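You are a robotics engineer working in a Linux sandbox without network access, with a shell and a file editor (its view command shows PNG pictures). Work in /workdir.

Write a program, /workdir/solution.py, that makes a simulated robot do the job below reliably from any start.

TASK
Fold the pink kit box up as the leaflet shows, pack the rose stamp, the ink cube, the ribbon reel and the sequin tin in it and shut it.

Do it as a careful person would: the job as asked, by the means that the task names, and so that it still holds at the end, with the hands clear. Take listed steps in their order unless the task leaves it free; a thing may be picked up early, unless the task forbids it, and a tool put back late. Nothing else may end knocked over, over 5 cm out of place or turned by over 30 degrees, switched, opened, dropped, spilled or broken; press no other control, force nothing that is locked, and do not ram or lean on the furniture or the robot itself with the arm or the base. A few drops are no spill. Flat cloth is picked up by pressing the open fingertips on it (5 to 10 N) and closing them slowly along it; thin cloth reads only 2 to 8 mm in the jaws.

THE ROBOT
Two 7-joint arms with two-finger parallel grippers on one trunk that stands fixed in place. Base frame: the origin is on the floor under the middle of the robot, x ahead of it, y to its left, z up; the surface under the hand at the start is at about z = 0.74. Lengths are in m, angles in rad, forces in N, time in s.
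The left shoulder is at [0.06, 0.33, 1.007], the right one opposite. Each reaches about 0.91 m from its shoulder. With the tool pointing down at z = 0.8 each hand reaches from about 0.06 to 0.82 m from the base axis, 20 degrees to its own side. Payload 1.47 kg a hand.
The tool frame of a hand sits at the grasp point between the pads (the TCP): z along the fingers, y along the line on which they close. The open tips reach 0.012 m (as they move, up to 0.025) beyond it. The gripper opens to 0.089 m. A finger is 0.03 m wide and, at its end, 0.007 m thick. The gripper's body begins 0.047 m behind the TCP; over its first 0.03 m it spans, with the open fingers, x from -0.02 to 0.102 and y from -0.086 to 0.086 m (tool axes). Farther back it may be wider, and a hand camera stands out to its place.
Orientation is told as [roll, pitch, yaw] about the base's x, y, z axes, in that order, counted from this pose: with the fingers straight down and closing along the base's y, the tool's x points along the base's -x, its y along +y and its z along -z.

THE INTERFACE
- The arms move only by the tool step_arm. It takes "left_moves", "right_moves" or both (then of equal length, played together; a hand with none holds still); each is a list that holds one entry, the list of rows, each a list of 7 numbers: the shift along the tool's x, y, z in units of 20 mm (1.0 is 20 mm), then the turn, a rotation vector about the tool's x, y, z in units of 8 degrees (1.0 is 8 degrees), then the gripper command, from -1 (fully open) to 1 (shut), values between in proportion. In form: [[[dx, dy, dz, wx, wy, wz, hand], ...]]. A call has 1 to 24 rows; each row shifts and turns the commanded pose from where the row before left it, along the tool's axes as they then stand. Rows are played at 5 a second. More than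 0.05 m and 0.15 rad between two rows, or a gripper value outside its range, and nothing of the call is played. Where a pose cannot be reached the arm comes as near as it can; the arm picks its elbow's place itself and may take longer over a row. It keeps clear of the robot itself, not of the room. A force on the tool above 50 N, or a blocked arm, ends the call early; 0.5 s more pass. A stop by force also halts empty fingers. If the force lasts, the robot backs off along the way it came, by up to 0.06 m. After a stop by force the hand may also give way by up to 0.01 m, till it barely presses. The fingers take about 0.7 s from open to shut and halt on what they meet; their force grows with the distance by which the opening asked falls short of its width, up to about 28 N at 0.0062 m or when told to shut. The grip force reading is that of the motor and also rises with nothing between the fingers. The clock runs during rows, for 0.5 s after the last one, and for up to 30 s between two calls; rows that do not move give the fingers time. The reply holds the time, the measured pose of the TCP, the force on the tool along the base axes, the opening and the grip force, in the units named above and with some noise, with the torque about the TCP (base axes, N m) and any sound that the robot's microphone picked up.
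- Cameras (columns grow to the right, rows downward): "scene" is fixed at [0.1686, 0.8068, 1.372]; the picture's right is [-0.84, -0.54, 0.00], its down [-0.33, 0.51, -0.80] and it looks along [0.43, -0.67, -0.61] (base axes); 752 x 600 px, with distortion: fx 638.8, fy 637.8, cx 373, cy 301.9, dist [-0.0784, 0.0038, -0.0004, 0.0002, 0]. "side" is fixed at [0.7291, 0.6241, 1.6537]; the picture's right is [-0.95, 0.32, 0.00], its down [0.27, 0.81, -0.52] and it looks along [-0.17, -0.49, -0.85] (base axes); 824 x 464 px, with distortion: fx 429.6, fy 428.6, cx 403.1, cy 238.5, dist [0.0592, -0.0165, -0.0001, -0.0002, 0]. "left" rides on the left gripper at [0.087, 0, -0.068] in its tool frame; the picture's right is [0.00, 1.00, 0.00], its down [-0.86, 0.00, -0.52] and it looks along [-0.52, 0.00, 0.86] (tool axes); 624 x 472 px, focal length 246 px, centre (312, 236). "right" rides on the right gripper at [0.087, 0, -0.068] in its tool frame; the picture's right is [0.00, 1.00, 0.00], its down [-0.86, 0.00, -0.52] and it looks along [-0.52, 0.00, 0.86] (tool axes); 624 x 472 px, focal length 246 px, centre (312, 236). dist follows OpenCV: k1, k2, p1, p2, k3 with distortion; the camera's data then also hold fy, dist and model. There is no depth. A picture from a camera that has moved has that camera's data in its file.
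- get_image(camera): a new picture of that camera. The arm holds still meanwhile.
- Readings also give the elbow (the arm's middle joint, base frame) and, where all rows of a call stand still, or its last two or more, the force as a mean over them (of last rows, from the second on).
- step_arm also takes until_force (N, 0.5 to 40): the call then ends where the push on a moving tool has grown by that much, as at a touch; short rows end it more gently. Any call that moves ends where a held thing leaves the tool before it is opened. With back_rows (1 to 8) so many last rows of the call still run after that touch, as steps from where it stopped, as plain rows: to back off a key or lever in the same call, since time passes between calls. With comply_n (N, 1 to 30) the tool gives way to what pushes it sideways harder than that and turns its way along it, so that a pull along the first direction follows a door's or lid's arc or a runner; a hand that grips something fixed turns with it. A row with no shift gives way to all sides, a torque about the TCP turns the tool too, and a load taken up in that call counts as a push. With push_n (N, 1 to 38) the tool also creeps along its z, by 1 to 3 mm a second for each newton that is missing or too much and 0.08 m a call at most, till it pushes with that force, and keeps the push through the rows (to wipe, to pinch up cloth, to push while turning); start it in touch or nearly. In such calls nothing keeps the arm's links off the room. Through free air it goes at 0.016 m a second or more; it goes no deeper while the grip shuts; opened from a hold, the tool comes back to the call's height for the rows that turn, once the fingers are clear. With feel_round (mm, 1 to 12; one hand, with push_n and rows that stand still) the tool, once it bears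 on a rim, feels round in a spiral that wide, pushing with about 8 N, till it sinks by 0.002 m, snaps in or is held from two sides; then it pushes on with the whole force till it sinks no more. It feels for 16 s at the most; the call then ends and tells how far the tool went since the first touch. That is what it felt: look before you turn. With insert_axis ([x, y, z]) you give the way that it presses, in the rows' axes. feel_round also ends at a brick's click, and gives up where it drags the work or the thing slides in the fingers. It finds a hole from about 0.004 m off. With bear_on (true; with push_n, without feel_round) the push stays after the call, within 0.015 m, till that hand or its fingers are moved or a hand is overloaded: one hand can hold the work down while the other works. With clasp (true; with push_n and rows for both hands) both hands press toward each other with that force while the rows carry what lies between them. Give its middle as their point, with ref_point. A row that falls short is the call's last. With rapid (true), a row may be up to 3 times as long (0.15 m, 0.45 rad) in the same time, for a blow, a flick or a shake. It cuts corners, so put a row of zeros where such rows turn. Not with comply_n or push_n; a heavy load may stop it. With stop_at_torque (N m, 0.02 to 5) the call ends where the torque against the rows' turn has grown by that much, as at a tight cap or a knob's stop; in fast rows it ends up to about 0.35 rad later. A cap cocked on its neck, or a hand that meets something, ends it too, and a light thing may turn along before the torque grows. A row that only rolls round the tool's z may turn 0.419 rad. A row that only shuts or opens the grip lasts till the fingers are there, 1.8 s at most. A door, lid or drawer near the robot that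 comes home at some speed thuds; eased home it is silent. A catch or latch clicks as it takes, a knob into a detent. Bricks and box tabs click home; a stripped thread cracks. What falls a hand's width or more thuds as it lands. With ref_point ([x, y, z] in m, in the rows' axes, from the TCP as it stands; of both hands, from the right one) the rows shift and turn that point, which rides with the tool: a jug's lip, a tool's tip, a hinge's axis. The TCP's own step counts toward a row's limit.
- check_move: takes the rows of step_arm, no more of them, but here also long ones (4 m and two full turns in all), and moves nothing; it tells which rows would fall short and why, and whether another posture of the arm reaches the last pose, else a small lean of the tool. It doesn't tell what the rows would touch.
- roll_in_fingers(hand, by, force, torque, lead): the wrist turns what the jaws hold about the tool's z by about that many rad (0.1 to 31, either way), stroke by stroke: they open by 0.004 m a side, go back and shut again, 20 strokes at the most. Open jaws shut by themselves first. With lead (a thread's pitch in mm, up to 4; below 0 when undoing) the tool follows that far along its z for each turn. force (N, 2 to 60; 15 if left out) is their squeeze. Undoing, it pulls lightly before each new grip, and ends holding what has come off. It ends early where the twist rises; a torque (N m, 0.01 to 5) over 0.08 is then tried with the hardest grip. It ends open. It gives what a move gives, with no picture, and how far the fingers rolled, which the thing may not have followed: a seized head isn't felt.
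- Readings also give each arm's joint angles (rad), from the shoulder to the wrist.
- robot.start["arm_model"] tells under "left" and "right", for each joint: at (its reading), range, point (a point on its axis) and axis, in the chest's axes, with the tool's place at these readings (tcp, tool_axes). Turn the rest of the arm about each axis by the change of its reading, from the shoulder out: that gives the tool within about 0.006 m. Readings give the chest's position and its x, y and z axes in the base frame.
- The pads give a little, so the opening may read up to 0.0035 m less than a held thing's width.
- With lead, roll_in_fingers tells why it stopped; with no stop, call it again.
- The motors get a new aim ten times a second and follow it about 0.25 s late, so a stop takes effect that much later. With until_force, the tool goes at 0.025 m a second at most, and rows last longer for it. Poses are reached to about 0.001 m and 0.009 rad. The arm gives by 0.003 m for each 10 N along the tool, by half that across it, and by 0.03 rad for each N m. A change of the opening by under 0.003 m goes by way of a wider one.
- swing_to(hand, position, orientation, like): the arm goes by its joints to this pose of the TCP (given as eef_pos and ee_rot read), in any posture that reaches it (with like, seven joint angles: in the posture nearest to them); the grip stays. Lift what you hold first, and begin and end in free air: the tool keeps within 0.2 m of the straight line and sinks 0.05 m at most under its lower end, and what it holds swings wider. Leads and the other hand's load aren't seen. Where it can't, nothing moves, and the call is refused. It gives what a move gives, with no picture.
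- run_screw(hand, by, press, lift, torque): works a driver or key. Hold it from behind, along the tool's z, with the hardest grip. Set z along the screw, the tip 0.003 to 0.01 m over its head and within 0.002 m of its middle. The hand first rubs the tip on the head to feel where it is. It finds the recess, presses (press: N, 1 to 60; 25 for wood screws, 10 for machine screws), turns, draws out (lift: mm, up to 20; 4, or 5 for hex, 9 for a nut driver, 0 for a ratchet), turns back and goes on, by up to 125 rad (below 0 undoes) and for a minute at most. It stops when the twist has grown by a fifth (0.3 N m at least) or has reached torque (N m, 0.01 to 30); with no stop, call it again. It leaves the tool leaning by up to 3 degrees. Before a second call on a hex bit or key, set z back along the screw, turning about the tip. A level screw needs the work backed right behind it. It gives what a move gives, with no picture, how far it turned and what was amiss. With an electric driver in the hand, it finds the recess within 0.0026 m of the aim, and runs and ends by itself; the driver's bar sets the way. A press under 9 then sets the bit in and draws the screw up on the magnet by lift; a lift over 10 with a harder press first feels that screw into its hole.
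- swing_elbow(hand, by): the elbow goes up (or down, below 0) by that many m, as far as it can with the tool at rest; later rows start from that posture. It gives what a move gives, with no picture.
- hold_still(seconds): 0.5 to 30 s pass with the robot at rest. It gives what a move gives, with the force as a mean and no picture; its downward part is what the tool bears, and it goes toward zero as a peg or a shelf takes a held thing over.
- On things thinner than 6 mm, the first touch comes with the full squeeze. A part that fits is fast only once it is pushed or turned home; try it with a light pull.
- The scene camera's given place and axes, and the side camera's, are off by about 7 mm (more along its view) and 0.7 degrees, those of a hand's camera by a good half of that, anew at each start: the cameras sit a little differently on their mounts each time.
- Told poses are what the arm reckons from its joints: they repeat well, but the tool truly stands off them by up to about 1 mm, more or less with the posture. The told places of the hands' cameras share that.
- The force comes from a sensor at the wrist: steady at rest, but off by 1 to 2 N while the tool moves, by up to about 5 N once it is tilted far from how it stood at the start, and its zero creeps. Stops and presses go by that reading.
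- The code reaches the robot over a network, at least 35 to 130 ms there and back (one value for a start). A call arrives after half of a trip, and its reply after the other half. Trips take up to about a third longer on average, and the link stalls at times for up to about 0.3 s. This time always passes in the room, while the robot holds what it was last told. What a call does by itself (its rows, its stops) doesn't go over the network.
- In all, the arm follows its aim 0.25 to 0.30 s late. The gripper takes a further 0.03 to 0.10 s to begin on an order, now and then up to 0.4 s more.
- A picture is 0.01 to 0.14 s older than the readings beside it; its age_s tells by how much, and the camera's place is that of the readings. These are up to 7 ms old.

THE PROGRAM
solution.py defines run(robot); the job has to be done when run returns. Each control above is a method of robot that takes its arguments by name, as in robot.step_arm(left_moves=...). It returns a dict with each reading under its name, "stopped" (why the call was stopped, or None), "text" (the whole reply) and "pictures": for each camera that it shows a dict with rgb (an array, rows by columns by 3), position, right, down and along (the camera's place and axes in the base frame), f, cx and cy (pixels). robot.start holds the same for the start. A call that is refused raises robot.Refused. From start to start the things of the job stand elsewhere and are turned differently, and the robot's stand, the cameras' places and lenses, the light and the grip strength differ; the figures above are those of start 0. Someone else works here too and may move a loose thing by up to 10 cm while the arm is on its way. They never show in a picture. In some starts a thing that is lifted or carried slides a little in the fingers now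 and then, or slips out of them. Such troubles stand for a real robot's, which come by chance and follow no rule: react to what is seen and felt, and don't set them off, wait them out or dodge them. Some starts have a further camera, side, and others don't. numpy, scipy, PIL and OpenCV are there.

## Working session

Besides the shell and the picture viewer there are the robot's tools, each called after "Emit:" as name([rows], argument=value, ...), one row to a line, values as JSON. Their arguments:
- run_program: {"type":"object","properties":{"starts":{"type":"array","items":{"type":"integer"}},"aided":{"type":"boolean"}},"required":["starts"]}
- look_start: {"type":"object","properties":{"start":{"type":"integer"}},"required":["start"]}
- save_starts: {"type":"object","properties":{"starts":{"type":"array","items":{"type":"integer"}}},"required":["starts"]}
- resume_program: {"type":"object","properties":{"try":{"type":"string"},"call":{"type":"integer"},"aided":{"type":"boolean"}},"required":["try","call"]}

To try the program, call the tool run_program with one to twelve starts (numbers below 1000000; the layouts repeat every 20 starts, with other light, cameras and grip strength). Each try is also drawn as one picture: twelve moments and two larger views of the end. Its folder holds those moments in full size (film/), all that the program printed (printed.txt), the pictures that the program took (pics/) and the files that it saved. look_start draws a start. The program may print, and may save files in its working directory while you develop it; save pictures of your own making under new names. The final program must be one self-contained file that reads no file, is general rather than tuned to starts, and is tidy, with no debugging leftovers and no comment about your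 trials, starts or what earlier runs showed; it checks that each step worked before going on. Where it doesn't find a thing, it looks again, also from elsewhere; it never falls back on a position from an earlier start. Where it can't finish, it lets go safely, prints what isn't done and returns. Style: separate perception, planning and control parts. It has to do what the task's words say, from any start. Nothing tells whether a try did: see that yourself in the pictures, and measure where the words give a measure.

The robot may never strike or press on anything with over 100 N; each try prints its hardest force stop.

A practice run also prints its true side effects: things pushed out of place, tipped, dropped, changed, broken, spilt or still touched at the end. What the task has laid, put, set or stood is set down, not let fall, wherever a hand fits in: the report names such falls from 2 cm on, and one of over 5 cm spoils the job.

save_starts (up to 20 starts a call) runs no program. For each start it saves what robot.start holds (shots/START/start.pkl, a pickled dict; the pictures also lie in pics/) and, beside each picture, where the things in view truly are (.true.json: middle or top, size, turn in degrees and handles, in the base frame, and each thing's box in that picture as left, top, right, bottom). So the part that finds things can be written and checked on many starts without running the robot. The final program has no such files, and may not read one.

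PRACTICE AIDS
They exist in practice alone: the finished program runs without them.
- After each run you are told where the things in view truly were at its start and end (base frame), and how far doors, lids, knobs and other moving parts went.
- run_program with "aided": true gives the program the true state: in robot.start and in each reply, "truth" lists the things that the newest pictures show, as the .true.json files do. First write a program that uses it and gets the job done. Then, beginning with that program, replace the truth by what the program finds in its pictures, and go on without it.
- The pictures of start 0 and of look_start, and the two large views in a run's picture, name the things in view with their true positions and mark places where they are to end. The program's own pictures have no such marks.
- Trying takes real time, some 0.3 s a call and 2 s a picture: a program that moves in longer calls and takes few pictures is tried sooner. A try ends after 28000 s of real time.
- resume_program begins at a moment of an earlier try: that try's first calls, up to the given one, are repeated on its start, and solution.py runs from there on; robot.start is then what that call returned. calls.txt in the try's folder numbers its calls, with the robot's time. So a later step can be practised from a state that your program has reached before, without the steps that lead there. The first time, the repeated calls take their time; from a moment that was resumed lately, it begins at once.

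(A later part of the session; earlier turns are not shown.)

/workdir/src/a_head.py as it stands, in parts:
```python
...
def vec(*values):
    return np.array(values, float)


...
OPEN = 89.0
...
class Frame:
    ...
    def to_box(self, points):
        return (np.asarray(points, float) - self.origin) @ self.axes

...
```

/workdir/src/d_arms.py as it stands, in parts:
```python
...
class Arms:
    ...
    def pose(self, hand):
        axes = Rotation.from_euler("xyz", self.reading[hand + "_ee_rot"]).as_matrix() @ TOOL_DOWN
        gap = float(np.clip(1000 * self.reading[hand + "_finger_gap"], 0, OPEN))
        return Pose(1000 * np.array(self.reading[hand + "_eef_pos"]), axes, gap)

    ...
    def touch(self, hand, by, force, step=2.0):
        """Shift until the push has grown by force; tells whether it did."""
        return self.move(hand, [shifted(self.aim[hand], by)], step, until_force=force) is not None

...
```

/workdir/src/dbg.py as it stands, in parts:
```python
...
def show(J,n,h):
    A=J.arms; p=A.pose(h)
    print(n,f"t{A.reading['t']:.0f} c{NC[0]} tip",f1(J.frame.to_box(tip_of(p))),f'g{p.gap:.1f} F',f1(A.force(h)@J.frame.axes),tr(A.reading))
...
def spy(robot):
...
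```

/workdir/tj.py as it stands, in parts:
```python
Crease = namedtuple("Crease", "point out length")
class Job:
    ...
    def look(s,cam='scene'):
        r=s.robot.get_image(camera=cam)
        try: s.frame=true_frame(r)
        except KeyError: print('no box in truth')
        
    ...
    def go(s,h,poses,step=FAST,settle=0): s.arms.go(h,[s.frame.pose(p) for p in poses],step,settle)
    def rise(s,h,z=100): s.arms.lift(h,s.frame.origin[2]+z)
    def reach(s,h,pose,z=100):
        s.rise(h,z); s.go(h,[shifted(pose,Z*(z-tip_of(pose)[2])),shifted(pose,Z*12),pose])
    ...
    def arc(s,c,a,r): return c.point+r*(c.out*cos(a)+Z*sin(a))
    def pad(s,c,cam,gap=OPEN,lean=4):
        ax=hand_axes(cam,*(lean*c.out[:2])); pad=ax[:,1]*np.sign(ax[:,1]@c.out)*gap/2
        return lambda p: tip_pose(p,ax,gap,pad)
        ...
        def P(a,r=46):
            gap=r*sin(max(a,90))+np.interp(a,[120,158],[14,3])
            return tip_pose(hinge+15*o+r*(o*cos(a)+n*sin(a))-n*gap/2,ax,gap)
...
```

```bash
cd /workdir && cat mk.sh && cat src/a_head.py src/d_arms.py src/dbg.py
```

```text
cd /workdir; cat src/a_head.py src/d_arms.py src/dbg.py "$@" > solution.py; python3 -c "import solution"; date
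"""Fold the pink kit box, pack four things in it and shut it.

Lengths are in mm and angles in degrees, except at the robot's interface.
"""
import re
from collections import namedtuple

import cv2
import numpy as np
from scipy import ndimage
from scipy.spatial.transform import Rotation


class Trouble(Exception):
    """A step did not work."""


# =============================================================================
# Geometry
# =============================================================================

X, Y, Z = np.eye(3)


def vec(*values):
    return np.array(values, float)


def unit(v):
    return v / np.linalg.norm(v, axis=-1, keepdims=True)


def cos(angle):
    return np.cos(np.radians(angle))


def sin(angle):
    return np.sin(np.radians(angle))


def wrap(angle, period=360.0):
    return (angle + period / 2) % period - period / 2


def heading(v):
    return np.degrees(np.arctan2(v[1], v[0]))


def turn(axis, angle):
    return cv2.Rodrigues(np.radians(angle) * np.asarray(axis, float))[0]


OPEN = 89.0
FINGER_HALF_WIDTH = 15.0
FINGER_END = 6.5

Pose = namedtuple("Pose", "tcp axes gap")


def tip_reach(gap):
    """How far the fingertips stand beyond the TCP; they ride on 55 mm links."""
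    return np.sqrt(55.0 ** 2 - (gap / 2 - 9.0) ** 2) - 29.9


def hand_axes(camera, lean_x=0.0, lean_y=0.0):
    """Tool axes with the fingers down, the camera to one side and the wrist leant to +x, +y."""
    upright = np.column_stack([camera, np.cross(-Z, camera), -Z])
    return turn(Y, lean_x) @ turn(X, -lean_y) @ upright


def tip_pose(point, axes, gap, offset=(0, 0, 0)):
    """The pose that puts the middle of the fingertips, plus offset, on point."""
    return Pose(np.asarray(point, float) - offset - axes[:, 2] * tip_reach(gap), axes, gap)


def tip_of(pose):
    return pose.tcp + pose.axes[:, 2] * tip_reach(pose.gap)


def shifted(pose, by):
    return pose._replace(tcp=pose.tcp + by)


SIDES = {"left": 1, "right": -1}


def shoulder(hand):
    return vec(60, 330 * SIDES[hand], 1007)


def spare_reach(hand, pose):
    """How much farther from its shoulder the wrist could be (base frame)."""
    to_flange = pose.tcp - 247 * pose.axes[:, 2] - shoulder(hand)
    along = to_flange @ pose.axes[:, 2]
    return 648 - np.hypot(along, np.sqrt(to_flange @ to_flange - along ** 2) - 76)


class Frame:
    """The box's frame: origin on the table under its floor, y to the lid, x away from the robot.

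    The blank is symmetric, so with the lid on the robot's right the frame is a mirrored one.
    """

    def __init__(self, origin, yaw, lid_side):
        self.origin, self.yaw, self.lid_side = np.array(origin, float), yaw, lid_side
        self.axes = turn(Z, yaw) @ np.diag([1.0, lid_side, 1.0])

    def to_base(self, points):
        return np.asarray(points, float) @ self.axes.T + self.origin

    def to_box(self, points):
        return (np.asarray(points, float) - self.origin) @ self.axes

    def pose(self, pose):
        axes = self.axes @ pose.axes @ np.diag([1.0, self.lid_side, 1.0])
        return Pose(self.to_base(pose.tcp), axes, pose.gap)


# =============================================================================
# Control: the arms
# =============================================================================

TOOL_DOWN = np.diag([-1.0, 1.0, -1.0])
FAST, SLOW = 35.0, 6.0  # mm a row
ROW_TURN = 7.5  # degrees a row


def twist_between(a, b):
    return Rotation.from_matrix(a.axes.T @ b.axes).as_rotvec(degrees=True)


def between(a, b, count):
    """So many even steps from one pose to another."""
    twist = twist_between(a, b)
    return [Pose(a.tcp + t * (b.tcp - a.tcp), a.axes @ turn(twist, t), a.gap + t * (b.gap - a.gap))
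            for t in np.arange(1, count + 1) / count]


def subdivide(start, poses, step):
    """The poses, with enough others between them for each to be one row from the last."""
    path = []
    for a, b in zip([start] + list(poses), poses):
        rows = max(np.linalg.norm(b.tcp - a.tcp) / step, np.linalg.norm(twist_between(a, b)) / ROW_TURN, 1)
        path += between(a, b, np.ceil(rows))
    return path


class Arms:
    """Moves the hands through absolute poses in the base frame."""

    def __init__(self, robot):
        self.robot = robot
        self.reading = robot.start
        self.aim = {hand: self.pose(hand) for hand in SIDES}
        self.unloaded = {}
        self.clicks = 0

    def pose(self, hand):
        axes = Rotation.from_euler("xyz", self.reading[hand + "_ee_rot"]).as_matrix() @ TOOL_DOWN
        gap = float(np.clip(1000 * self.reading[hand + "_finger_gap"], 0, OPEN))
        return Pose(1000 * np.array(self.reading[hand + "_eef_pos"]), axes, gap)

    def force(self, hand):
        return np.array(self.reading[hand + "_wrist_force"])

    def _note(self, reading):
        self.reading = reading
        self.clicks += "click" in reading["text"]

    def _rows(self, hand, path):
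        """The rows that lead from the hand's aim through a path of near poses."""
        rows = []
        for last, pose in zip([self.aim[hand]] + path, path):
            grip = np.clip(1 - 2 * pose.gap / OPEN, -1, 1)
            rows.append(np.r_[last.axes.T @ (pose.tcp - last.tcp) / 20, twist_between(last, pose) / 8, grip].tolist())
        return rows

    def play(self, paths, carrying=False, **options):
        """Play equally long paths, one for each hand; returns why it was stopped, or None."""
        while length := len(next(iter(paths.values()))):
            count = length % 24 or 24
            moves = {hand + "_moves": [self._rows(hand, path[:count])] for hand, path in paths.items()}
            self._note(self.robot.step_arm(**moves, **options))
            stopped = self.reading["stopped"]
            if row := re.search(r"row (\d+)", stopped or ""):
                count = int(np.clip(int(row[1]), 1, count))
            if "out of reach" in self.reading["text"]:
                stopped = stopped or "a pose was out of reach"
            for hand, path in paths.items():
                self.aim[hand] = self.pose(hand)._replace(gap=path[count - 1].gap) if stopped else path[count - 1]
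            if stopped and (carrying or "left the tool" not in stopped):
                return stopped
            # Card that slides off a finger also counts as a thing leaving the tool: catch up and go on.
            paths = {hand: (between(self.aim[hand], path[count - 1], 3) if stopped else []) + path[count:]
                     for hand, path in paths.items()}
        return None

    def move(self, hand, poses, step=FAST, settle=0, **options):
        """Go through the poses and rest for some rows; returns why it was stopped, or None."""
        return self.play({hand: subdivide(self.aim[hand], poses, step) + [poses[-1]] * settle}, **options)

    def go(self, hand, poses, step=FAST, settle=0):
        """A move that has to arrive."""
        stopped = self.move(hand, poses, step, settle)
        if stopped:
            raise Trouble(stopped)

    def shift(self, hand, by, step=FAST, settle=0):
        self.go(hand, [shifted(self.aim[hand], by)], step, settle)

    def touch(self, hand, by, force, step=2.0):
        """Shift until the push has grown by force; tells whether it did."""
        return self.move(hand, [shifted(self.aim[hand], by)], step, until_force=force) is not None

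    def grip(self, hand, gap):
        self.move(hand, [self.aim[hand]._replace(gap=gap)], settle=2)
        return self.pose(hand).gap

    def bear_down(self, hand, force, air):
        """Come down through air mm, press, and keep the push while the other hand works.

        A loaded wrist gives outward, which would drag the work: the aim draws back as it presses.
        """
        zero = self.force(hand)
        near = shifted(self.aim[hand], -air * Z)
        outward = unit((near.tcp - shoulder(hand)) * (X + Y))
        self.go(hand, [near, shifted(near, -force * (0.4 * Z + 0.25 * outward))], 3.0)
        for _ in range(3):
            drag = (self.force(hand) - zero) * (X + Y)
            self.move(hand, [shifted(self.aim[hand], 0.8 * drag)], 2.0, 2, push_n=force, bear_on=True,
                      insert_axis=(near.axes.T @ -Z).tolist())
            if np.linalg.norm((self.force(hand) - zero)[:2]) < 2.0:
                break
        self.unloaded[hand] = near

    def lift(self, hand, height):
        """Raise the fingertips to this z at least, first easing off any push."""
        poses = [self.unloaded.pop(hand)] if hand in self.unloaded else []
        start = (poses or [self.aim[hand]])[0]
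        if height > tip_of(start)[2] + 1:
            path = subdivide(self.aim[hand], poses + [shifted(start, 4 * Z)], 5.0) if poses else []
            self.go(hand, path + [shifted(start, (height - tip_of(start)[2]) * Z)], settle=1)
            self.aim[hand] = self.pose(hand)._replace(gap=start.gap)

    def swing(self, hand, pose):
        """Go through free air into the posture with the elbow up."""
        side = SIDES[hand]
        wrist = pose.tcp - 250 * pose.axes[:, 2] - shoulder(hand)
        inward = -side * heading(wrist)
        roll = wrap(inward + side * heading(pose.axes[:, 0]))
        stretch = (np.linalg.norm(wrist[:2]) - 400) / 200
        like = [np.radians(inward), 0.1 + 0.6 * stretch, 0, 2.1 - 0.8 * stretch, 0, 1.0, np.radians(roll)]
        self._note(self.robot.swing_to(
            hand=hand, position=(pose.tcp / 1000).tolist(), like=[float(q) for q in like],
            orientation=Rotation.from_matrix(pose.axes @ TOOL_DOWN).as_euler("xyz").tolist()))
        if self.reading["stopped"]:
            self.aim[hand] = self.pose(hand)._replace(gap=self.aim[hand].gap)
            raise Trouble(self.reading["stopped"])
        self.aim[hand] = pose._replace(gap=self.aim[hand].gap)


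SH={'inner wall':'IW','wall top':'WT','front wall':'FW','back wall':'BW','lid':'LID','lid flap':'FL','left lid wing':'LW','right lid wing':'RW','left side':'LS','right side':'RS','left front ear':'LFE','right front ear':'RFE','left back ear':'LBE','right back ear':'RBE'}
PREV={}
def tr(r):
    o={};b=''
    for t in r.get('truth',[]):
        if 'now' in t and t['name'][13:] in SH: o[SH[t['name'][13:]]]=t['now']
        if t['name']=='pink kit box': b=f"box {t['centre'][0]*1000:.0f},{t['centre'][1]*1000:.0f},{t['yaw']:.0f}"+(f" tilt{t['tilt']}" if t['tilt'] else '')
    return b+' '+' '.join(f'{k}={o[k]:.0f}' for k in SH.values() if k in o and abs(o[k]-PREV.get(k,0))>1.4 and not PREV.update({k:o[k]}))
def true_frame(r):
    T={t['name']:t for t in r['truth']}; b=T['pink kit box']; yaw=b['yaw']
    ls=1 if abs(yaw)<90 else -1
    return Frame([b['centre'][0]*1000,b['centre'][1]*1000,740.3],wrap(yaw,180),ls)
def f1(v): return ','.join(f'{x:.1f}' for x in v)
def show(J,n,h):
    A=J.arms; p=A.pose(h)
    print(n,f"t{A.reading['t']:.0f} c{NC[0]} tip",f1(J.frame.to_box(tip_of(p))),f'g{p.gap:.1f} F',f1(A.force(h)@J.frame.axes),tr(A.reading))
NC=[0]
def spy(robot):
    class R:
        start=robot.start; Refused=robot.Refused
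        def __getattr__(s,k):
            def f(**kw):
                r=getattr(robot,k)(**kw); NC[0]+=1
                for l in r['text'].split('\n'):
                    if not l.startswith(('t:','left_','right_','chest','taken','stops so','hardest')) and 'joints allow' not in l and 'as was asked' not in l and l.strip(): print(f'  [{NC[0]}]',l[:170])
                return r
            return f
    return R()
```

```bash
cd /workdir && cat tj.py && cat t4.py && ls
```

```text
Crease = namedtuple("Crease", "point out length")
class Job:
    def __init__(s,robot):
        s.robot=robot; s.arms=Arms(robot); s.look()
        s.L,s.F=('left','right') if s.frame.lid_side>0 else ('right','left')
    def look(s,cam='scene'):
        r=s.robot.get_image(camera=cam)
        try: s.frame=true_frame(r)
        except KeyError: print('no box in truth')
        
    def out(s,h): return Y if h==s.L else -Y
    def go(s,h,poses,step=FAST,settle=0): s.arms.go(h,[s.frame.pose(p) for p in poses],step,settle)
    def rise(s,h,z=100): s.arms.lift(h,s.frame.origin[2]+z)
    def reach(s,h,pose,z=100):
        s.rise(h,z); s.go(h,[shifted(pose,Z*(z-tip_of(pose)[2])),shifted(pose,Z*12),pose])
    def park(s,h,y):
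        s.rise(h); s.arms.swing(h,s.frame.pose(tip_pose([0,y,170],hand_axes(s.out(h)),OPEN)))
    def hold(s,h,x,y,gap,lean,force):
        o=s.out(h); ax=hand_axes(o,0,lean*o[1])
        s.reach(h,tip_pose([x,y,7],ax,gap,ax[:,0]*13)); s.arms.bear_down(h,force,4); show(s,'hold',h)
    def arc(s,c,a,r): return c.point+r*(c.out*cos(a)+Z*sin(a))
    def pad(s,c,cam,gap=OPEN,lean=4):
        ax=hand_axes(cam,*(lean*c.out[:2])); pad=ax[:,1]*np.sign(ax[:,1]@c.out)*gap/2
        return lambda p: tip_pose(p,ax,gap,pad)
    def nail(s,h,c,cam,to=32,press=9):
        P=s.pad(c,cam)
        s.reach(h,P(s.arc(c,0,c.length+8)+6*Z),80)
        s.arms.touch(h,-12*Z,3,1.0)
        z=s.frame.to_box(s.arms.pose(h).tcp)[2]-P(c.point).tcp[2]
        s.go(h,[P(s.arc(c,0,c.length+d)+Z*(z-1.)) for d in (5,-5)],5)
        e=(s.frame.to_box(s.arms.pose(h).tcp)-P(c.point).tcp)@c.out; show(s,f'z {z:.1f} edge {e-c.length:.1f}',h)
        c=c._replace(point=c.point+(e-c.length)*c.out)
        def at(a): return s.pad(c,cam,OPEN,np.interp(a,[45,95],[4,-8]))(s.arc(c,a,c.length)+Z*(z-(a==0))-press*(c.out*cos(a-15)+.4*Z*max(0,sin(a-15))))
        s.go(h,[at(a) for a in (0,0,10,20,30,to)],10); show(s,'nail',h)
        s.go(h,[P(s.arc(c,a,c.length+12)) for a in np.linspace(to-8,to*.15,4)],15); show(s,'rel',h)
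        return z
    def fold(s,h,c,cam,to,z0,wait):
        L=c.length; P=s.pad(c,cam)
        s.go(h,[P(s.arc(c,0,L+10)+Z*4),P(s.arc(c,0,L+6)+Z*z0)],15)
        s.go(h,[P(s.arc(c,0,L-4)+Z*z0)]+[P(s.arc(c,a,L-7)+Z*min(z0,0)*(1-a/45)) for a in(10,20,30)],5); show(s,'30',h)
        Q=lambda a,r: s.pad(c,cam,np.interp(a,[45,100],[OPEN,45]))(s.arc(c,a,r))
        s.go(h,[Q(a,np.interp(a,[40,90],[L-7,L-9])) for a in np.linspace(40,to,12)],10,1); show(s,'to',h)
        s.arms.reading=s.robot.hold_still(seconds=wait); show(s,'wait',h)
        s.go(h,[Q(a,r) for a,r in((to-20,L-9),(115,L-2),(100,L+12))],12); s.rise(h,80); show(s,'rel',h)
    def side(s,sx):
        s.hold(s.L,*((-22,65,OPEN,18,32) if sx>0 else (10,65,55,18,30)))
        c=Crease(vec(84*sx,-62,0),X*sx,52)
        if sx>0: z=s.nail(s.F,c._replace(point=vec(84,-10,0)),-Y,32,8)+.5
        else: z=-6; s.reach(s.F,s.pad(c,-Y)(s.arc(c,0,62)+6*Z),80); s.look(s.F)
        s.fold(s.F,c,-Y,152,z,20)
    def wing(s,sx):
        s.hold(s.F,*((-25,162,OPEN,22,32) if sx>0 else (5,162,50,22,30)))
        c=Crease(vec(80*sx,276,0),X*sx,43)
        if sx>0: z=s.nail(s.L,c._replace(point=vec(80,232,0)),Y,32,8)+.5
        else: z=-6; s.reach(s.L,s.pad(c,Y)(s.arc(c,0,53)+6*Z),80)
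        s.look(s.L); s.fold(s.L,c,Y,158,z,15)
    def flap(s):
        s.hold(s.F,0,175,60,25,32)
        c=Crease(vec(0,308,0),Y,43)
        z=s.nail(s.L,c,X,32,8)+.5
        s.look(s.L); s.fold(s.L,c,X,172,z,15)
    def ear(s,h,sx):
        o=s.out(h); ax=hand_axes(o); n=-sx*X
        hinge=vec(84*sx,0,10)+86*o
        def P(a,r=46):
            gap=r*sin(max(a,90))+np.interp(a,[120,158],[14,3])
            return tip_pose(hinge+15*o+r*(o*cos(a)+n*sin(a))-n*gap/2,ax,gap)
        s.reach(h,shifted(P(0),38*sx*X),90)
        s.go(h,[P(a) for a in np.linspace(0,158,12)],14,4); show(s,'ear',h)
        s.go(h,[P(a) for a in (135,110,85,60)],25); s.rise(h,90); show(s,'rel',h)
    def shove(s,goal):
        f=s.frame; dyaw=goal.yaw-f.yaw
        mid=vec(0,80,0)
        def at(t):
            g=Frame([0,0,0],f.yaw+t*dyaw,f.lid_side); g.origin=(1-t)*f.to_base(mid)+t*goal.to_base(mid)-g.to_base(mid); return g
        pts=np.array([[x,y,0] for x in np.linspace(-110,110,6) for y in np.linspace(-160,320,12)])
        v=unit((at(.55).to_base(pts)-at(.45).to_base(pts))@at(.5).axes); Fx,Fy,_=v.mean(0); M=np.cross(pts,v).mean(0)[2]
        def score(k):
            m=M-Fy*85*(k[0] if Fy>0 else k[1])
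            fx=np.linalg.solve([[1,1],[155,-300]],[Fx,m]); return min(-fx*k)
        k=max([np.array([a,b]) for a in(1,-1) for b in(1,-1)],key=score); print('corners',k,score(k))
        paths={}
        for h,sx,y in((s.F,k[0],-160),(s.L,k[1],313)):
            o=s.out(h)
            for lean in range(0,41,4):
                ax=hand_axes(o,-lean); off=ax[:,1]*np.sign(ax[0,1])*FINGER_END*-sx; off[2]=-abs(off[2])
                p=tip_pose([80.5*sx,y,0.6],ax,0,off); p0=shifted(p,7*(sx*X+o))
                if spare_reach(h,f.pose(shifted(p0,50*Z)))>12: break
            s.reach(h,p0,50); show(s,f'corner {lean}',h)
            paths[h]=[f.pose(shifted(p,3*(sx*X+o)))]+[at(t).pose(p) for t in np.linspace(0,1,20)]+[goal.pose(p)]*2+[goal.pose(p0)]
        print(s.arms.play(paths))
        for h in paths: s.rise(h)
        s.look(); print('goal',goal.origin,goal.yaw,'now',s.frame.origin,s.frame.yaw)
    def front(s):
        F=s.F; c=Crease(vec(0,-140,0),-Y,56); P=s.pad(c,X)
        z=s.nail(F,c,X,40)
        s.go(F,[P(s.arc(c,0,62)+Z*z),P(s.arc(c,0,53)+Z*z)],5); show(s,'in',F)
        for aa in((8,16,24,32),(40,50,60),(70,80,90,100,112)):
            s.go(F,[P(s.arc(c,a,np.interp(a,[0,30,90],[53,50,48]))) for a in aa],8); show(s,f'a{aa[-1]}',F)
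        s.go(F,[P(s.arc(c,a,r)) for a,r in((80,50),(50,54),(35,72))],14); show(s,'rel',F)
        s.roll()
    def roll(s):
        F=s.F
        u=lambda a: vec(0,-cos(a),sin(a)); H=vec(0,-89,1.5)
        def strad(fw,ab,gap=6,d=16): return tip_pose(H+52*u(fw)+(d+6)*u(ab),hand_axes(X,0,ab-90),gap)
        s.rise(F,70); s.go(F,[strad(0,48,30,70)],20,1)
        s.go(F,[strad(0,48,30,25),strad(0,50,20),strad(0,52)],12,1); show(s,'strad',F)
        for fw,ab in((20,62),(45,80),(70,98),(96,116)):
            s.go(F,[strad(fw,ab)],10); show(s,f'cr{fw},{ab}',F)
        s.go(F,[strad(65,102),strad(45,90),strad(45,90,25),strad(45,90,25,65)],12); show(s,'rel',F)
        s.roll2()
    def roll2(s):
        F=s.F
        u=lambda a: vec(0,-cos(a),sin(a)); H=vec(0,-89,1.5)
        def roll(fw,wt,iw,lean,lag=0,d=24,off=3.5):
            ax=hand_axes(X,0,-lean); w=-ax[:,1]; ab=fw+wt+iw
            p=H+51*u(fw)+7*u(fw+wt)+d*u(ab)+off*u(ab-90); n=u(fw-lag+90)
            gap=np.clip(((p-H)@n+2.5)/(w@n)-3.2,0,OPEN)
            return tip_pose(p,ax,gap,w*(gap/2+3.2))
        s.go(F,[roll(40,42,4,45,0,70,20),roll(40,42,4,45,0,24,18)],20); show(s,'behind',F)
        s.go(F,[roll(*a) for a in((45,42,4,45,5),(55,48,6,45,7),(65,56,8,45,8),(74,66,11,45,8),(82,78,14,45,6))],8); show(s,'up',F)
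        for a in((86,88,20,40,2,24),(88,85,45,30,0,24),(89,80,68,18,0,27),(90,78,78,6,0,34),(90,72,95,0,0,36)):
            s.go(F,[roll(*a)],7); show(s,f'roll{a}',F)
            if s.arms.force(F)[2]>30: break
        s.arms.grip(F,0); show(s,'shut',F)
        for i in range(4):
            if s.arms.force(F)[2]<-14 or s.arms.clicks or s.arms.pose(F).gap<10: break
            s.arms.shift(F,2*Z); show(s,'up',F)
        for i in range(8):
            if s.arms.force(F)[2]>28 or s.arms.clicks: break
            s.arms.shift(F,-2.5*Z); show(s,'down',F)
        s.arms.grip(F,30); show(s,'open',F); s.rise(F); show(s,'clear',F)
    def back(s):
        L=s.L; s.hold(s.F,0,-40,50,18,20); s.look('side')
        c=Crease(vec(0,89,0),Y,220.5); P=s.pad(c,X,OPEN,35)
        s.reach(L,P(s.arc(c,0,c.length+8)+6*Z),80)
        s.arms.touch(L,-12*Z,3,1.0)
        z=s.frame.to_box(s.arms.pose(L).tcp)[2]-P(c.point).tcp[2]; show(s,f'z{z:.1f}',L)
        s.go(L,[P(s.arc(c,0,c.length+d)+Z*z) for d in (5,-5)],5); show(s,'in',L)
        for aa in ((3,10),(20,30),(40,50)):
            s.go(L,[P(s.arc(c,a,c.length-6)+Z*z) for a in aa],12); show(s,f'a{aa[-1]}',L)
        s.go(L,[P(s.arc(c,a,c.length+d)+Z*z) for a,d in ((35,-5),(22,-4),(20,20))],15); show(s,'rel',L)
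        s.go(L,[P(s.arc(c,a,c.length+d)) for a,d in ((11,20),(11,-12))],15); show(s,'in',L)
        for a,r,l,g in((25,208,35,89),(40,206,45,89),(55,200,50,89),(70,195,50,89),(85,190,50,89),(100,190,50,89)):
            s.go(L,[s.pad(c,X,g,l)(s.arc(c,a,r))],15); show(s,f'a{a}',L)
def run(robot):
    s=J=Job(spy(robot)); L,F=J.L,J.F; A=J.arms
    s.wing(-1); s.rise(F); s.look('side'); show(s,'done',F); s.back()
e1.py
e2.py
e3.py
lib0.py
mk.sh
pics
runs
shots
solution.py
src
start0
summ.py
t1.py
t2.py
t3.py
t4.py
tj.py
v
vz.py
```

Emit:
resume_program(try="030_start7", call=180, aided=true)

```text
start 7: the program ran to its end; ended at 456 s after 38 calls; force stops 0; side effects: kit box is still touched; picture: runs/031_start7/film.png
truly, at the start (base frame, m): pink kit box middle [0.613, -0.076, 0.741], turned -2.0 degrees; rose stamp middle [0.725, -0.317, 0.751], turned -8.0 degrees; pink kit box inside top [0.613, -0.074, 0.743], turned -2.0 degrees; ink cube middle [0.508, 0.27, 0.75], turned -64.0 degrees; ribbon reel middle [0.803, -0.329, 0.75], turned -83.0 degrees; sequin tin middle [0.756, 0.303, 0.751], turned 128.0 degrees; pink kit box left front ear middle [0.499, -0.186, 0.741], turned to -0.0 degrees (shut 90.0, open 0.0); pink kit box left side middle [0.503, -0.071, 0.741], turned to 0.0 degrees (shut 90.0, open 0.0); pink kit box left lid wing middle [0.523, 0.156, 0.741], turned to 0.0 degrees (shut 90.0, open 0.0); pink kit box left back ear middle [0.508, 0.043, 0.741], turned to 0.0 degrees (shut 90.0, open 0.0); pink kit box front wall middle [0.608, -0.191, 0.741], turned to -0.0 degrees (shut 90.0, open 0.0); pink kit box wall top middle [0.607, -0.22, 0.741], turned to -0.0 degrees (shut 90.0, open 0.0); pink kit box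 inner wall middle [0.606, -0.248, 0.741], turned to -0.0 degrees (shut 90.0, open 0.0); pink kit box lid middle [0.622, 0.148, 0.741], turned to 0.0 degrees (shut 90.0, open 0.0); pink kit box back wall middle [0.618, 0.039, 0.741], turned to -0.0 degrees (shut 90.0, open 0.0); pink kit box lid flap middle [0.627, 0.253, 0.741], turned to 0.0 degrees (shut 90.0, open 0.0)
truly, at the end (base frame, m): pink kit box middle [0.548, -0.074, 0.741], turned -3.0 degrees; rose stamp middle [0.725, -0.317, 0.751], turned -8.0 degrees; pink kit box inside top [0.549, -0.072, 0.743], turned -3.0 degrees; ink cube middle [0.458, 0.284, 0.75], turned -109.0 degrees; ribbon reel middle [0.803, -0.329, 0.75], turned -83.0 degrees; sequin tin middle [0.756, 0.303, 0.751], turned 128.0 degrees; pink kit box inner wall middle [0.544, -0.156, 0.768], turned to 91.7 degrees (shut 90.0, open 0.0); pink kit box front wall middle [0.543, -0.163, 0.767], turned to 89.4 degrees (shut 90.0, open 0.0); pink kit box wall top middle [0.543, -0.159, 0.793], turned to 87.5 degrees (shut 90.0, open 0.0); pink kit box left side middle [0.464, -0.069, 0.767], turned to 89.1 degrees (shut 90.0, open 0.0); pink kit box right side middle [0.633, -0.079, 0.767], turned to 89.1 degrees (shut 90.0, open 0.0); pink kit box left back ear middle [0.498, 0.019, 0.767], turned to 83.5 degrees (shut 90.0, open 0.0); pink kit box right back ear middle [0.61, 0.012, 0.767], turned to 83.1 degrees (shut 90.0, open 0.0); pink kit box back wall middle [0.555, 0.041, 0.741], turned to 0.0 degrees (shut 90.0, open 0.0); pink kit box lid middle [0.562, 0.15, 0.751], turned to 6.4 degrees (shut 90.0, open 0.0); pink kit box right lid wing middle [0.639, 0.146, 0.771], turned to 97.1 degrees (shut 90.0, open 0.0)
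truly, parts that move: pink kit box left front ear turns from 90 (shut) to 0 (open) degrees: -0 at the start, -0 to -0 on the way, -0 at the end; pink kit box left side turns from 90 (shut) to 0 (open) degrees: 0 at the start, 0 to 89.2 on the way, 89.1 at the end; pink kit box left lid wing turns from 90 (shut) to 0 (open) degrees: 0 at the start, 0 to 155.5 on the way, 93.1 at the end; pink kit box left back ear turns from 90 (shut) to 0 (open) degrees: 0 at the start, 0 to 83.9 on the way, 83.5 at the end; pink kit box front wall turns from 90 (shut) to 0 (open) degrees: -0 at the start, -0 to 89.4 on the way, 89.4 at the end; pink kit box wall top turns from 90 (shut) to 0 (open) degrees: -0 at the start, -0 to 87.9 on the way, 87.5 at the end; pink kit box inner wall turns from 90 (shut) to 0 (open) degrees: -0 at the start, -0 to 91.7 on the way, 91.7 at the end; pink kit box lid turns from 90 (shut) to 0 (open) degrees: 0 at the start, -0.4 to 19.6 on the way, 6.4 at the end
hold t390 c7 tip 3.2,173.9,7.5 g52.9 F -1.7,-0.7,30.1 box 548,-73,-3 IW=92 FL=104 LW=11 RW=97 LS=89 RS=89 LBE=84 RBE=83
30 t397 c11 tip -69.4,276.6,16.8 g88.8 F -3.4,0.4,-3.0 box 548,-73,-3 WT=88 LW=31
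to t401 c12 tip -24.8,276.1,17.8 g45.1 F -0.3,-0.2,4.6 box 548,-74,-3 LW=154
wait t416 c13 tip -24.8,276.1,17.2 g45.1 F -0.2,-0.4,3.9 box 548,-73,-3 
rel t419 c15 tip -48.6,276.1,81.0 g45.1 F 0.0,-0.3,0.0 box 548,-73,-3 LW=93
  [16] stopped in row 8 (right hand): the held thing left the tool; the commanded pose is now the measured one
done t422 c18 tip 3.8,173.5,97.4 g50.4 F 0.1,-0.4,-0.3 box 548,-73,-3 
hold t431 c23 tip 0.0,-27.2,6.8 g51.5 F 0.3,0.6,18.4 box 548,-73,-3 FW=89
z3.2 t436 c26 tip -0.3,281.2,28.6 g88.8 F -0.4,-0.0,0.8 box 548,-73,-3 
in t438 c27 tip 0.9,272.1,28.8 g88.8 F -0.0,4.3,0.1 box 548,-73,-3 
a10 t439 c28 tip 1.0,267.9,65.7 g88.8 F -0.0,4.2,0.5 box 548,-73,-3 LID=6
a30 t441 c29 tip 1.0,239.9,136.4 g88.8 F -0.4,2.7,1.4 box 548,-74,-3 LID=20
a50 t444 c30 tip 0.5,190.6,193.5 g88.8 F 0.1,0.5,0.3 box 548,-74,-3 LID=5
rel t446 c31 tip 0.4,278.7,111.0 g88.8 F -0.1,0.1,0.7 box 548,-74,-3 
in t448 c32 tip 0.9,258.2,64.5 g88.8 F 0.3,1.2,0.8 box 548,-74,-3 FL=116
a25 t449 c33 tip 0.1,241.2,112.8 g88.8 F -0.5,0.1,0.2 box 548,-74,-3 LID=6 FL=104
a40 t451 c34 tip 0.6,215.8,163.7 g88.8 F -0.3,0.3,0.3 box 548,-74,-3 
a55 t452 c35 tip 0.8,175.0,197.8 g88.8 F 0.1,0.3,0.5 box 548,-74,-3 
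a70 t454 c36 tip 0.9,127.4,216.5 g88.8 F 0.1,0.5,0.4 box 548,-74,-3 
a85 t455 c37 tip 0.9,77.6,222.7 g88.8 F -0.2,0.1,0.1 box 548,-74,-3 
a100 t456 c38 tip 1.2,28.2,220.6 g88.8 F 0.1,0.1,0.3 box 548,-74,-3
```

View /workdir/runs/031_start7/film.png

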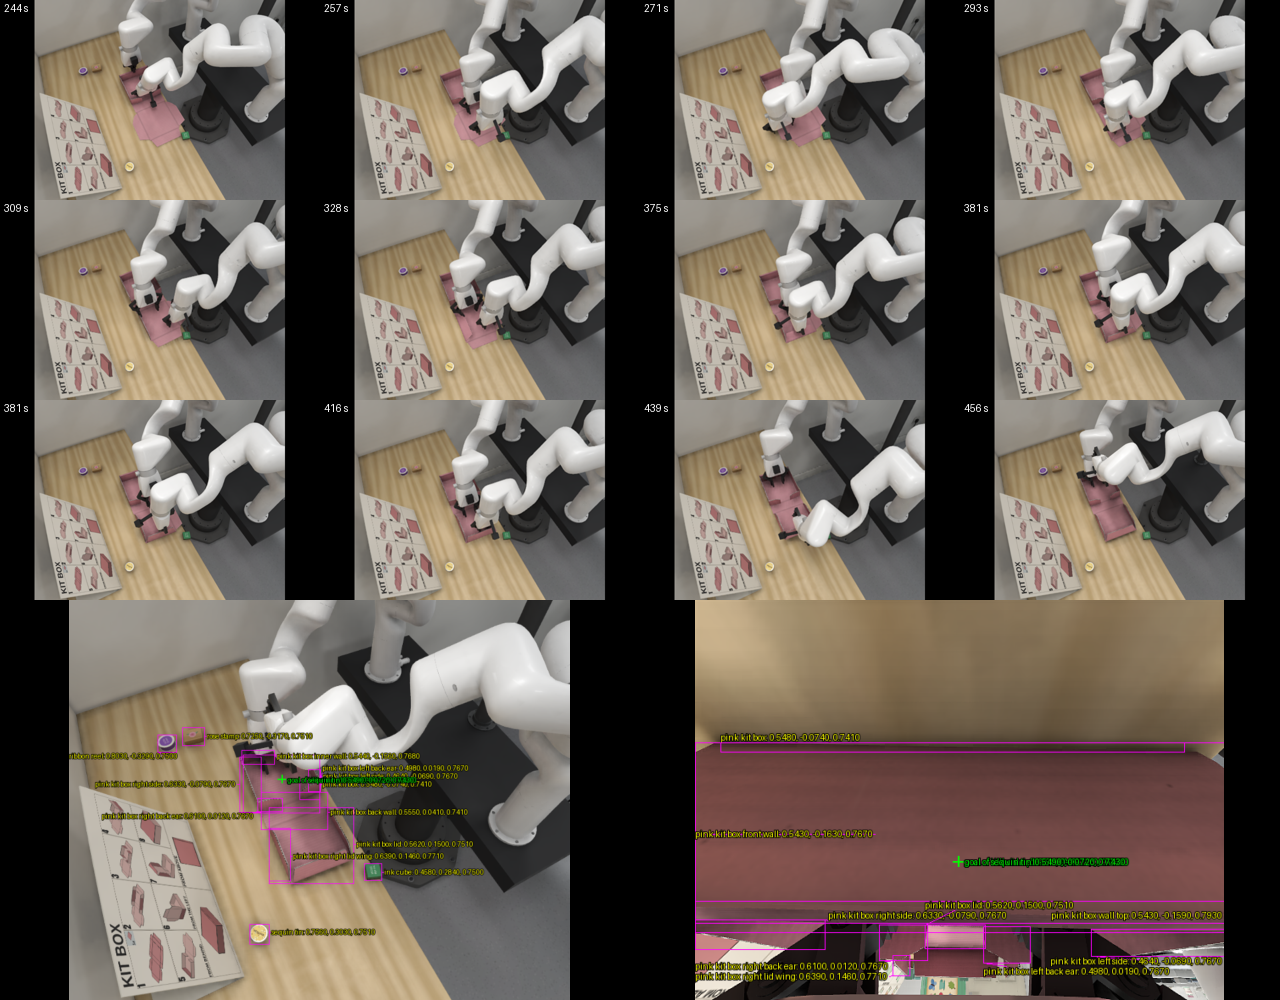

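```bash
cd /workdir && ls runs/031_start7 runs/031_start7/* | head -60 && cat runs/031_start7/calls.txt | tail -42 | cut -c1-150
```

```text
runs/031_start7/calls.txt
runs/031_start7/film.png
runs/031_start7/printed.txt
runs/031_start7/solution.py

runs/031_start7:
calls.txt
film
film.png
pics
printed.txt
solution.py

runs/031_start7/film:
00_244s.png
01_257s.png
02_271s.png
03_293s.png
04_309s.png
05_328s.png
06_375s.png
07_381s.png
08_381s.png
09_416s.png
10_439s.png
11_456s.png

runs/031_start7/pics:
223_scene.json
223_scene.png
224_scene.json
224_scene.png
232_left.json
232_left.png
242_side.json
242_side.png
248_side.json
248_side.png
177 379.6 s step_arm
178 381.0 s step_arm
179 381.0 s get_image
180 381.1 s get_image
181 381.1 s get_image
182 382.1 s step_arm
183 383.7 s step_arm
184 385.7 s step_arm
185 387.1 s step_arm
186 389.1 s step_arm
187 390.4 s step_arm
188 394.0 s step_arm
189 394.1 s get_image
190 395.1 s step_arm
191 397.4 s step_arm
192 400.6 s step_arm
193 416.2 s hold_still
194 417.8 s step_arm
195 418.8 s step_arm
196 420.8 s step_arm
197 422.2 s step_arm
198 422.2 s get_image
199 423.2 s step_arm
200 425.8 s step_arm
201 427.6 s step_arm
202 429.5 s step_arm
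203 430.9 s step_arm
204 430.9 s get_image
205 434.8 s step_arm
206 436.3 s step_arm
207 437.7 s step_arm
208 439.1 s step_arm
209 441.3 s step_arm
210 443.5 s step_arm
211 446.0 s step_arm
212 447.8 s step_arm
213 449.2 s step_arm
214 450.7 s step_arm
215 452.1 s step_arm
216 453.5 s step_arm
217 455.0 s step_arm
218 456.4 s step_arm
```

```bash
cd /workdir
cat > t5.py <<'E'
def run(robot):
    s=J=Job(spy(robot)); L,F=J.L,J.F; A=J.arms
    s.look('side')
    c=Crease(vec(0,89,0),Y,220.5); P=s.pad(c,X,OPEN,35)
    s.reach(L,P(s.arc(c,0,c.length+8)+6*Z),80)
    s.arms.touch(L,-12*Z,3,1.0)
    z=s.frame.to_box(s.arms.pose(L).tcp)[2]-P(c.point).tcp[2]; show(s,f'z{z:.1f}',L)
    s.go(L,[P(s.arc(c,0,c.length+d)+Z*z) for d in (5,-5)],5); show(s,'in',L)
    s.go(L,[P(s.arc(c,a,c.length-6)+Z*z) for a in (3,10,18)],12); show(s,'up',L)
    s.go(L,[P(s.arc(c,a,c.length+d)+Z*z) for a,d in ((12,-5),(6,-3),(3,12),(0.3,12),(0.3,-15))],15); show(s,'under',L)
    for a,r,l,g in((10,205,45,89),(25,205,50,89),(40,203,50,89),(55,200,50,89),(70,195,50,89),(85,192,45,89),(101,190,40,89)):
        s.go(L,[s.pad(c,X,g,l)(s.arc(c,a,r))],15); show(s,f'a{a}',L)
    s.look('scene'); A.reading=s.robot.hold_still(seconds=20); show(s,'wait',L)
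    s.go(L,[s.pad(c,X,89,l)(s.arc(c,a,r)) for a,r,l in((85,192,45),(70,195,50),(55,200,50),(50,240,50))],15); s.look('side'); show(s,'rel',L)
    s.rise(L,260); s.rise(F); s.look('side'); A.reading=s.robot.hold_still(seconds=1); show(s,'free',L)
E
bash mk.sh tj.py t5.py
```

```text
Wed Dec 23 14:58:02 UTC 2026
```

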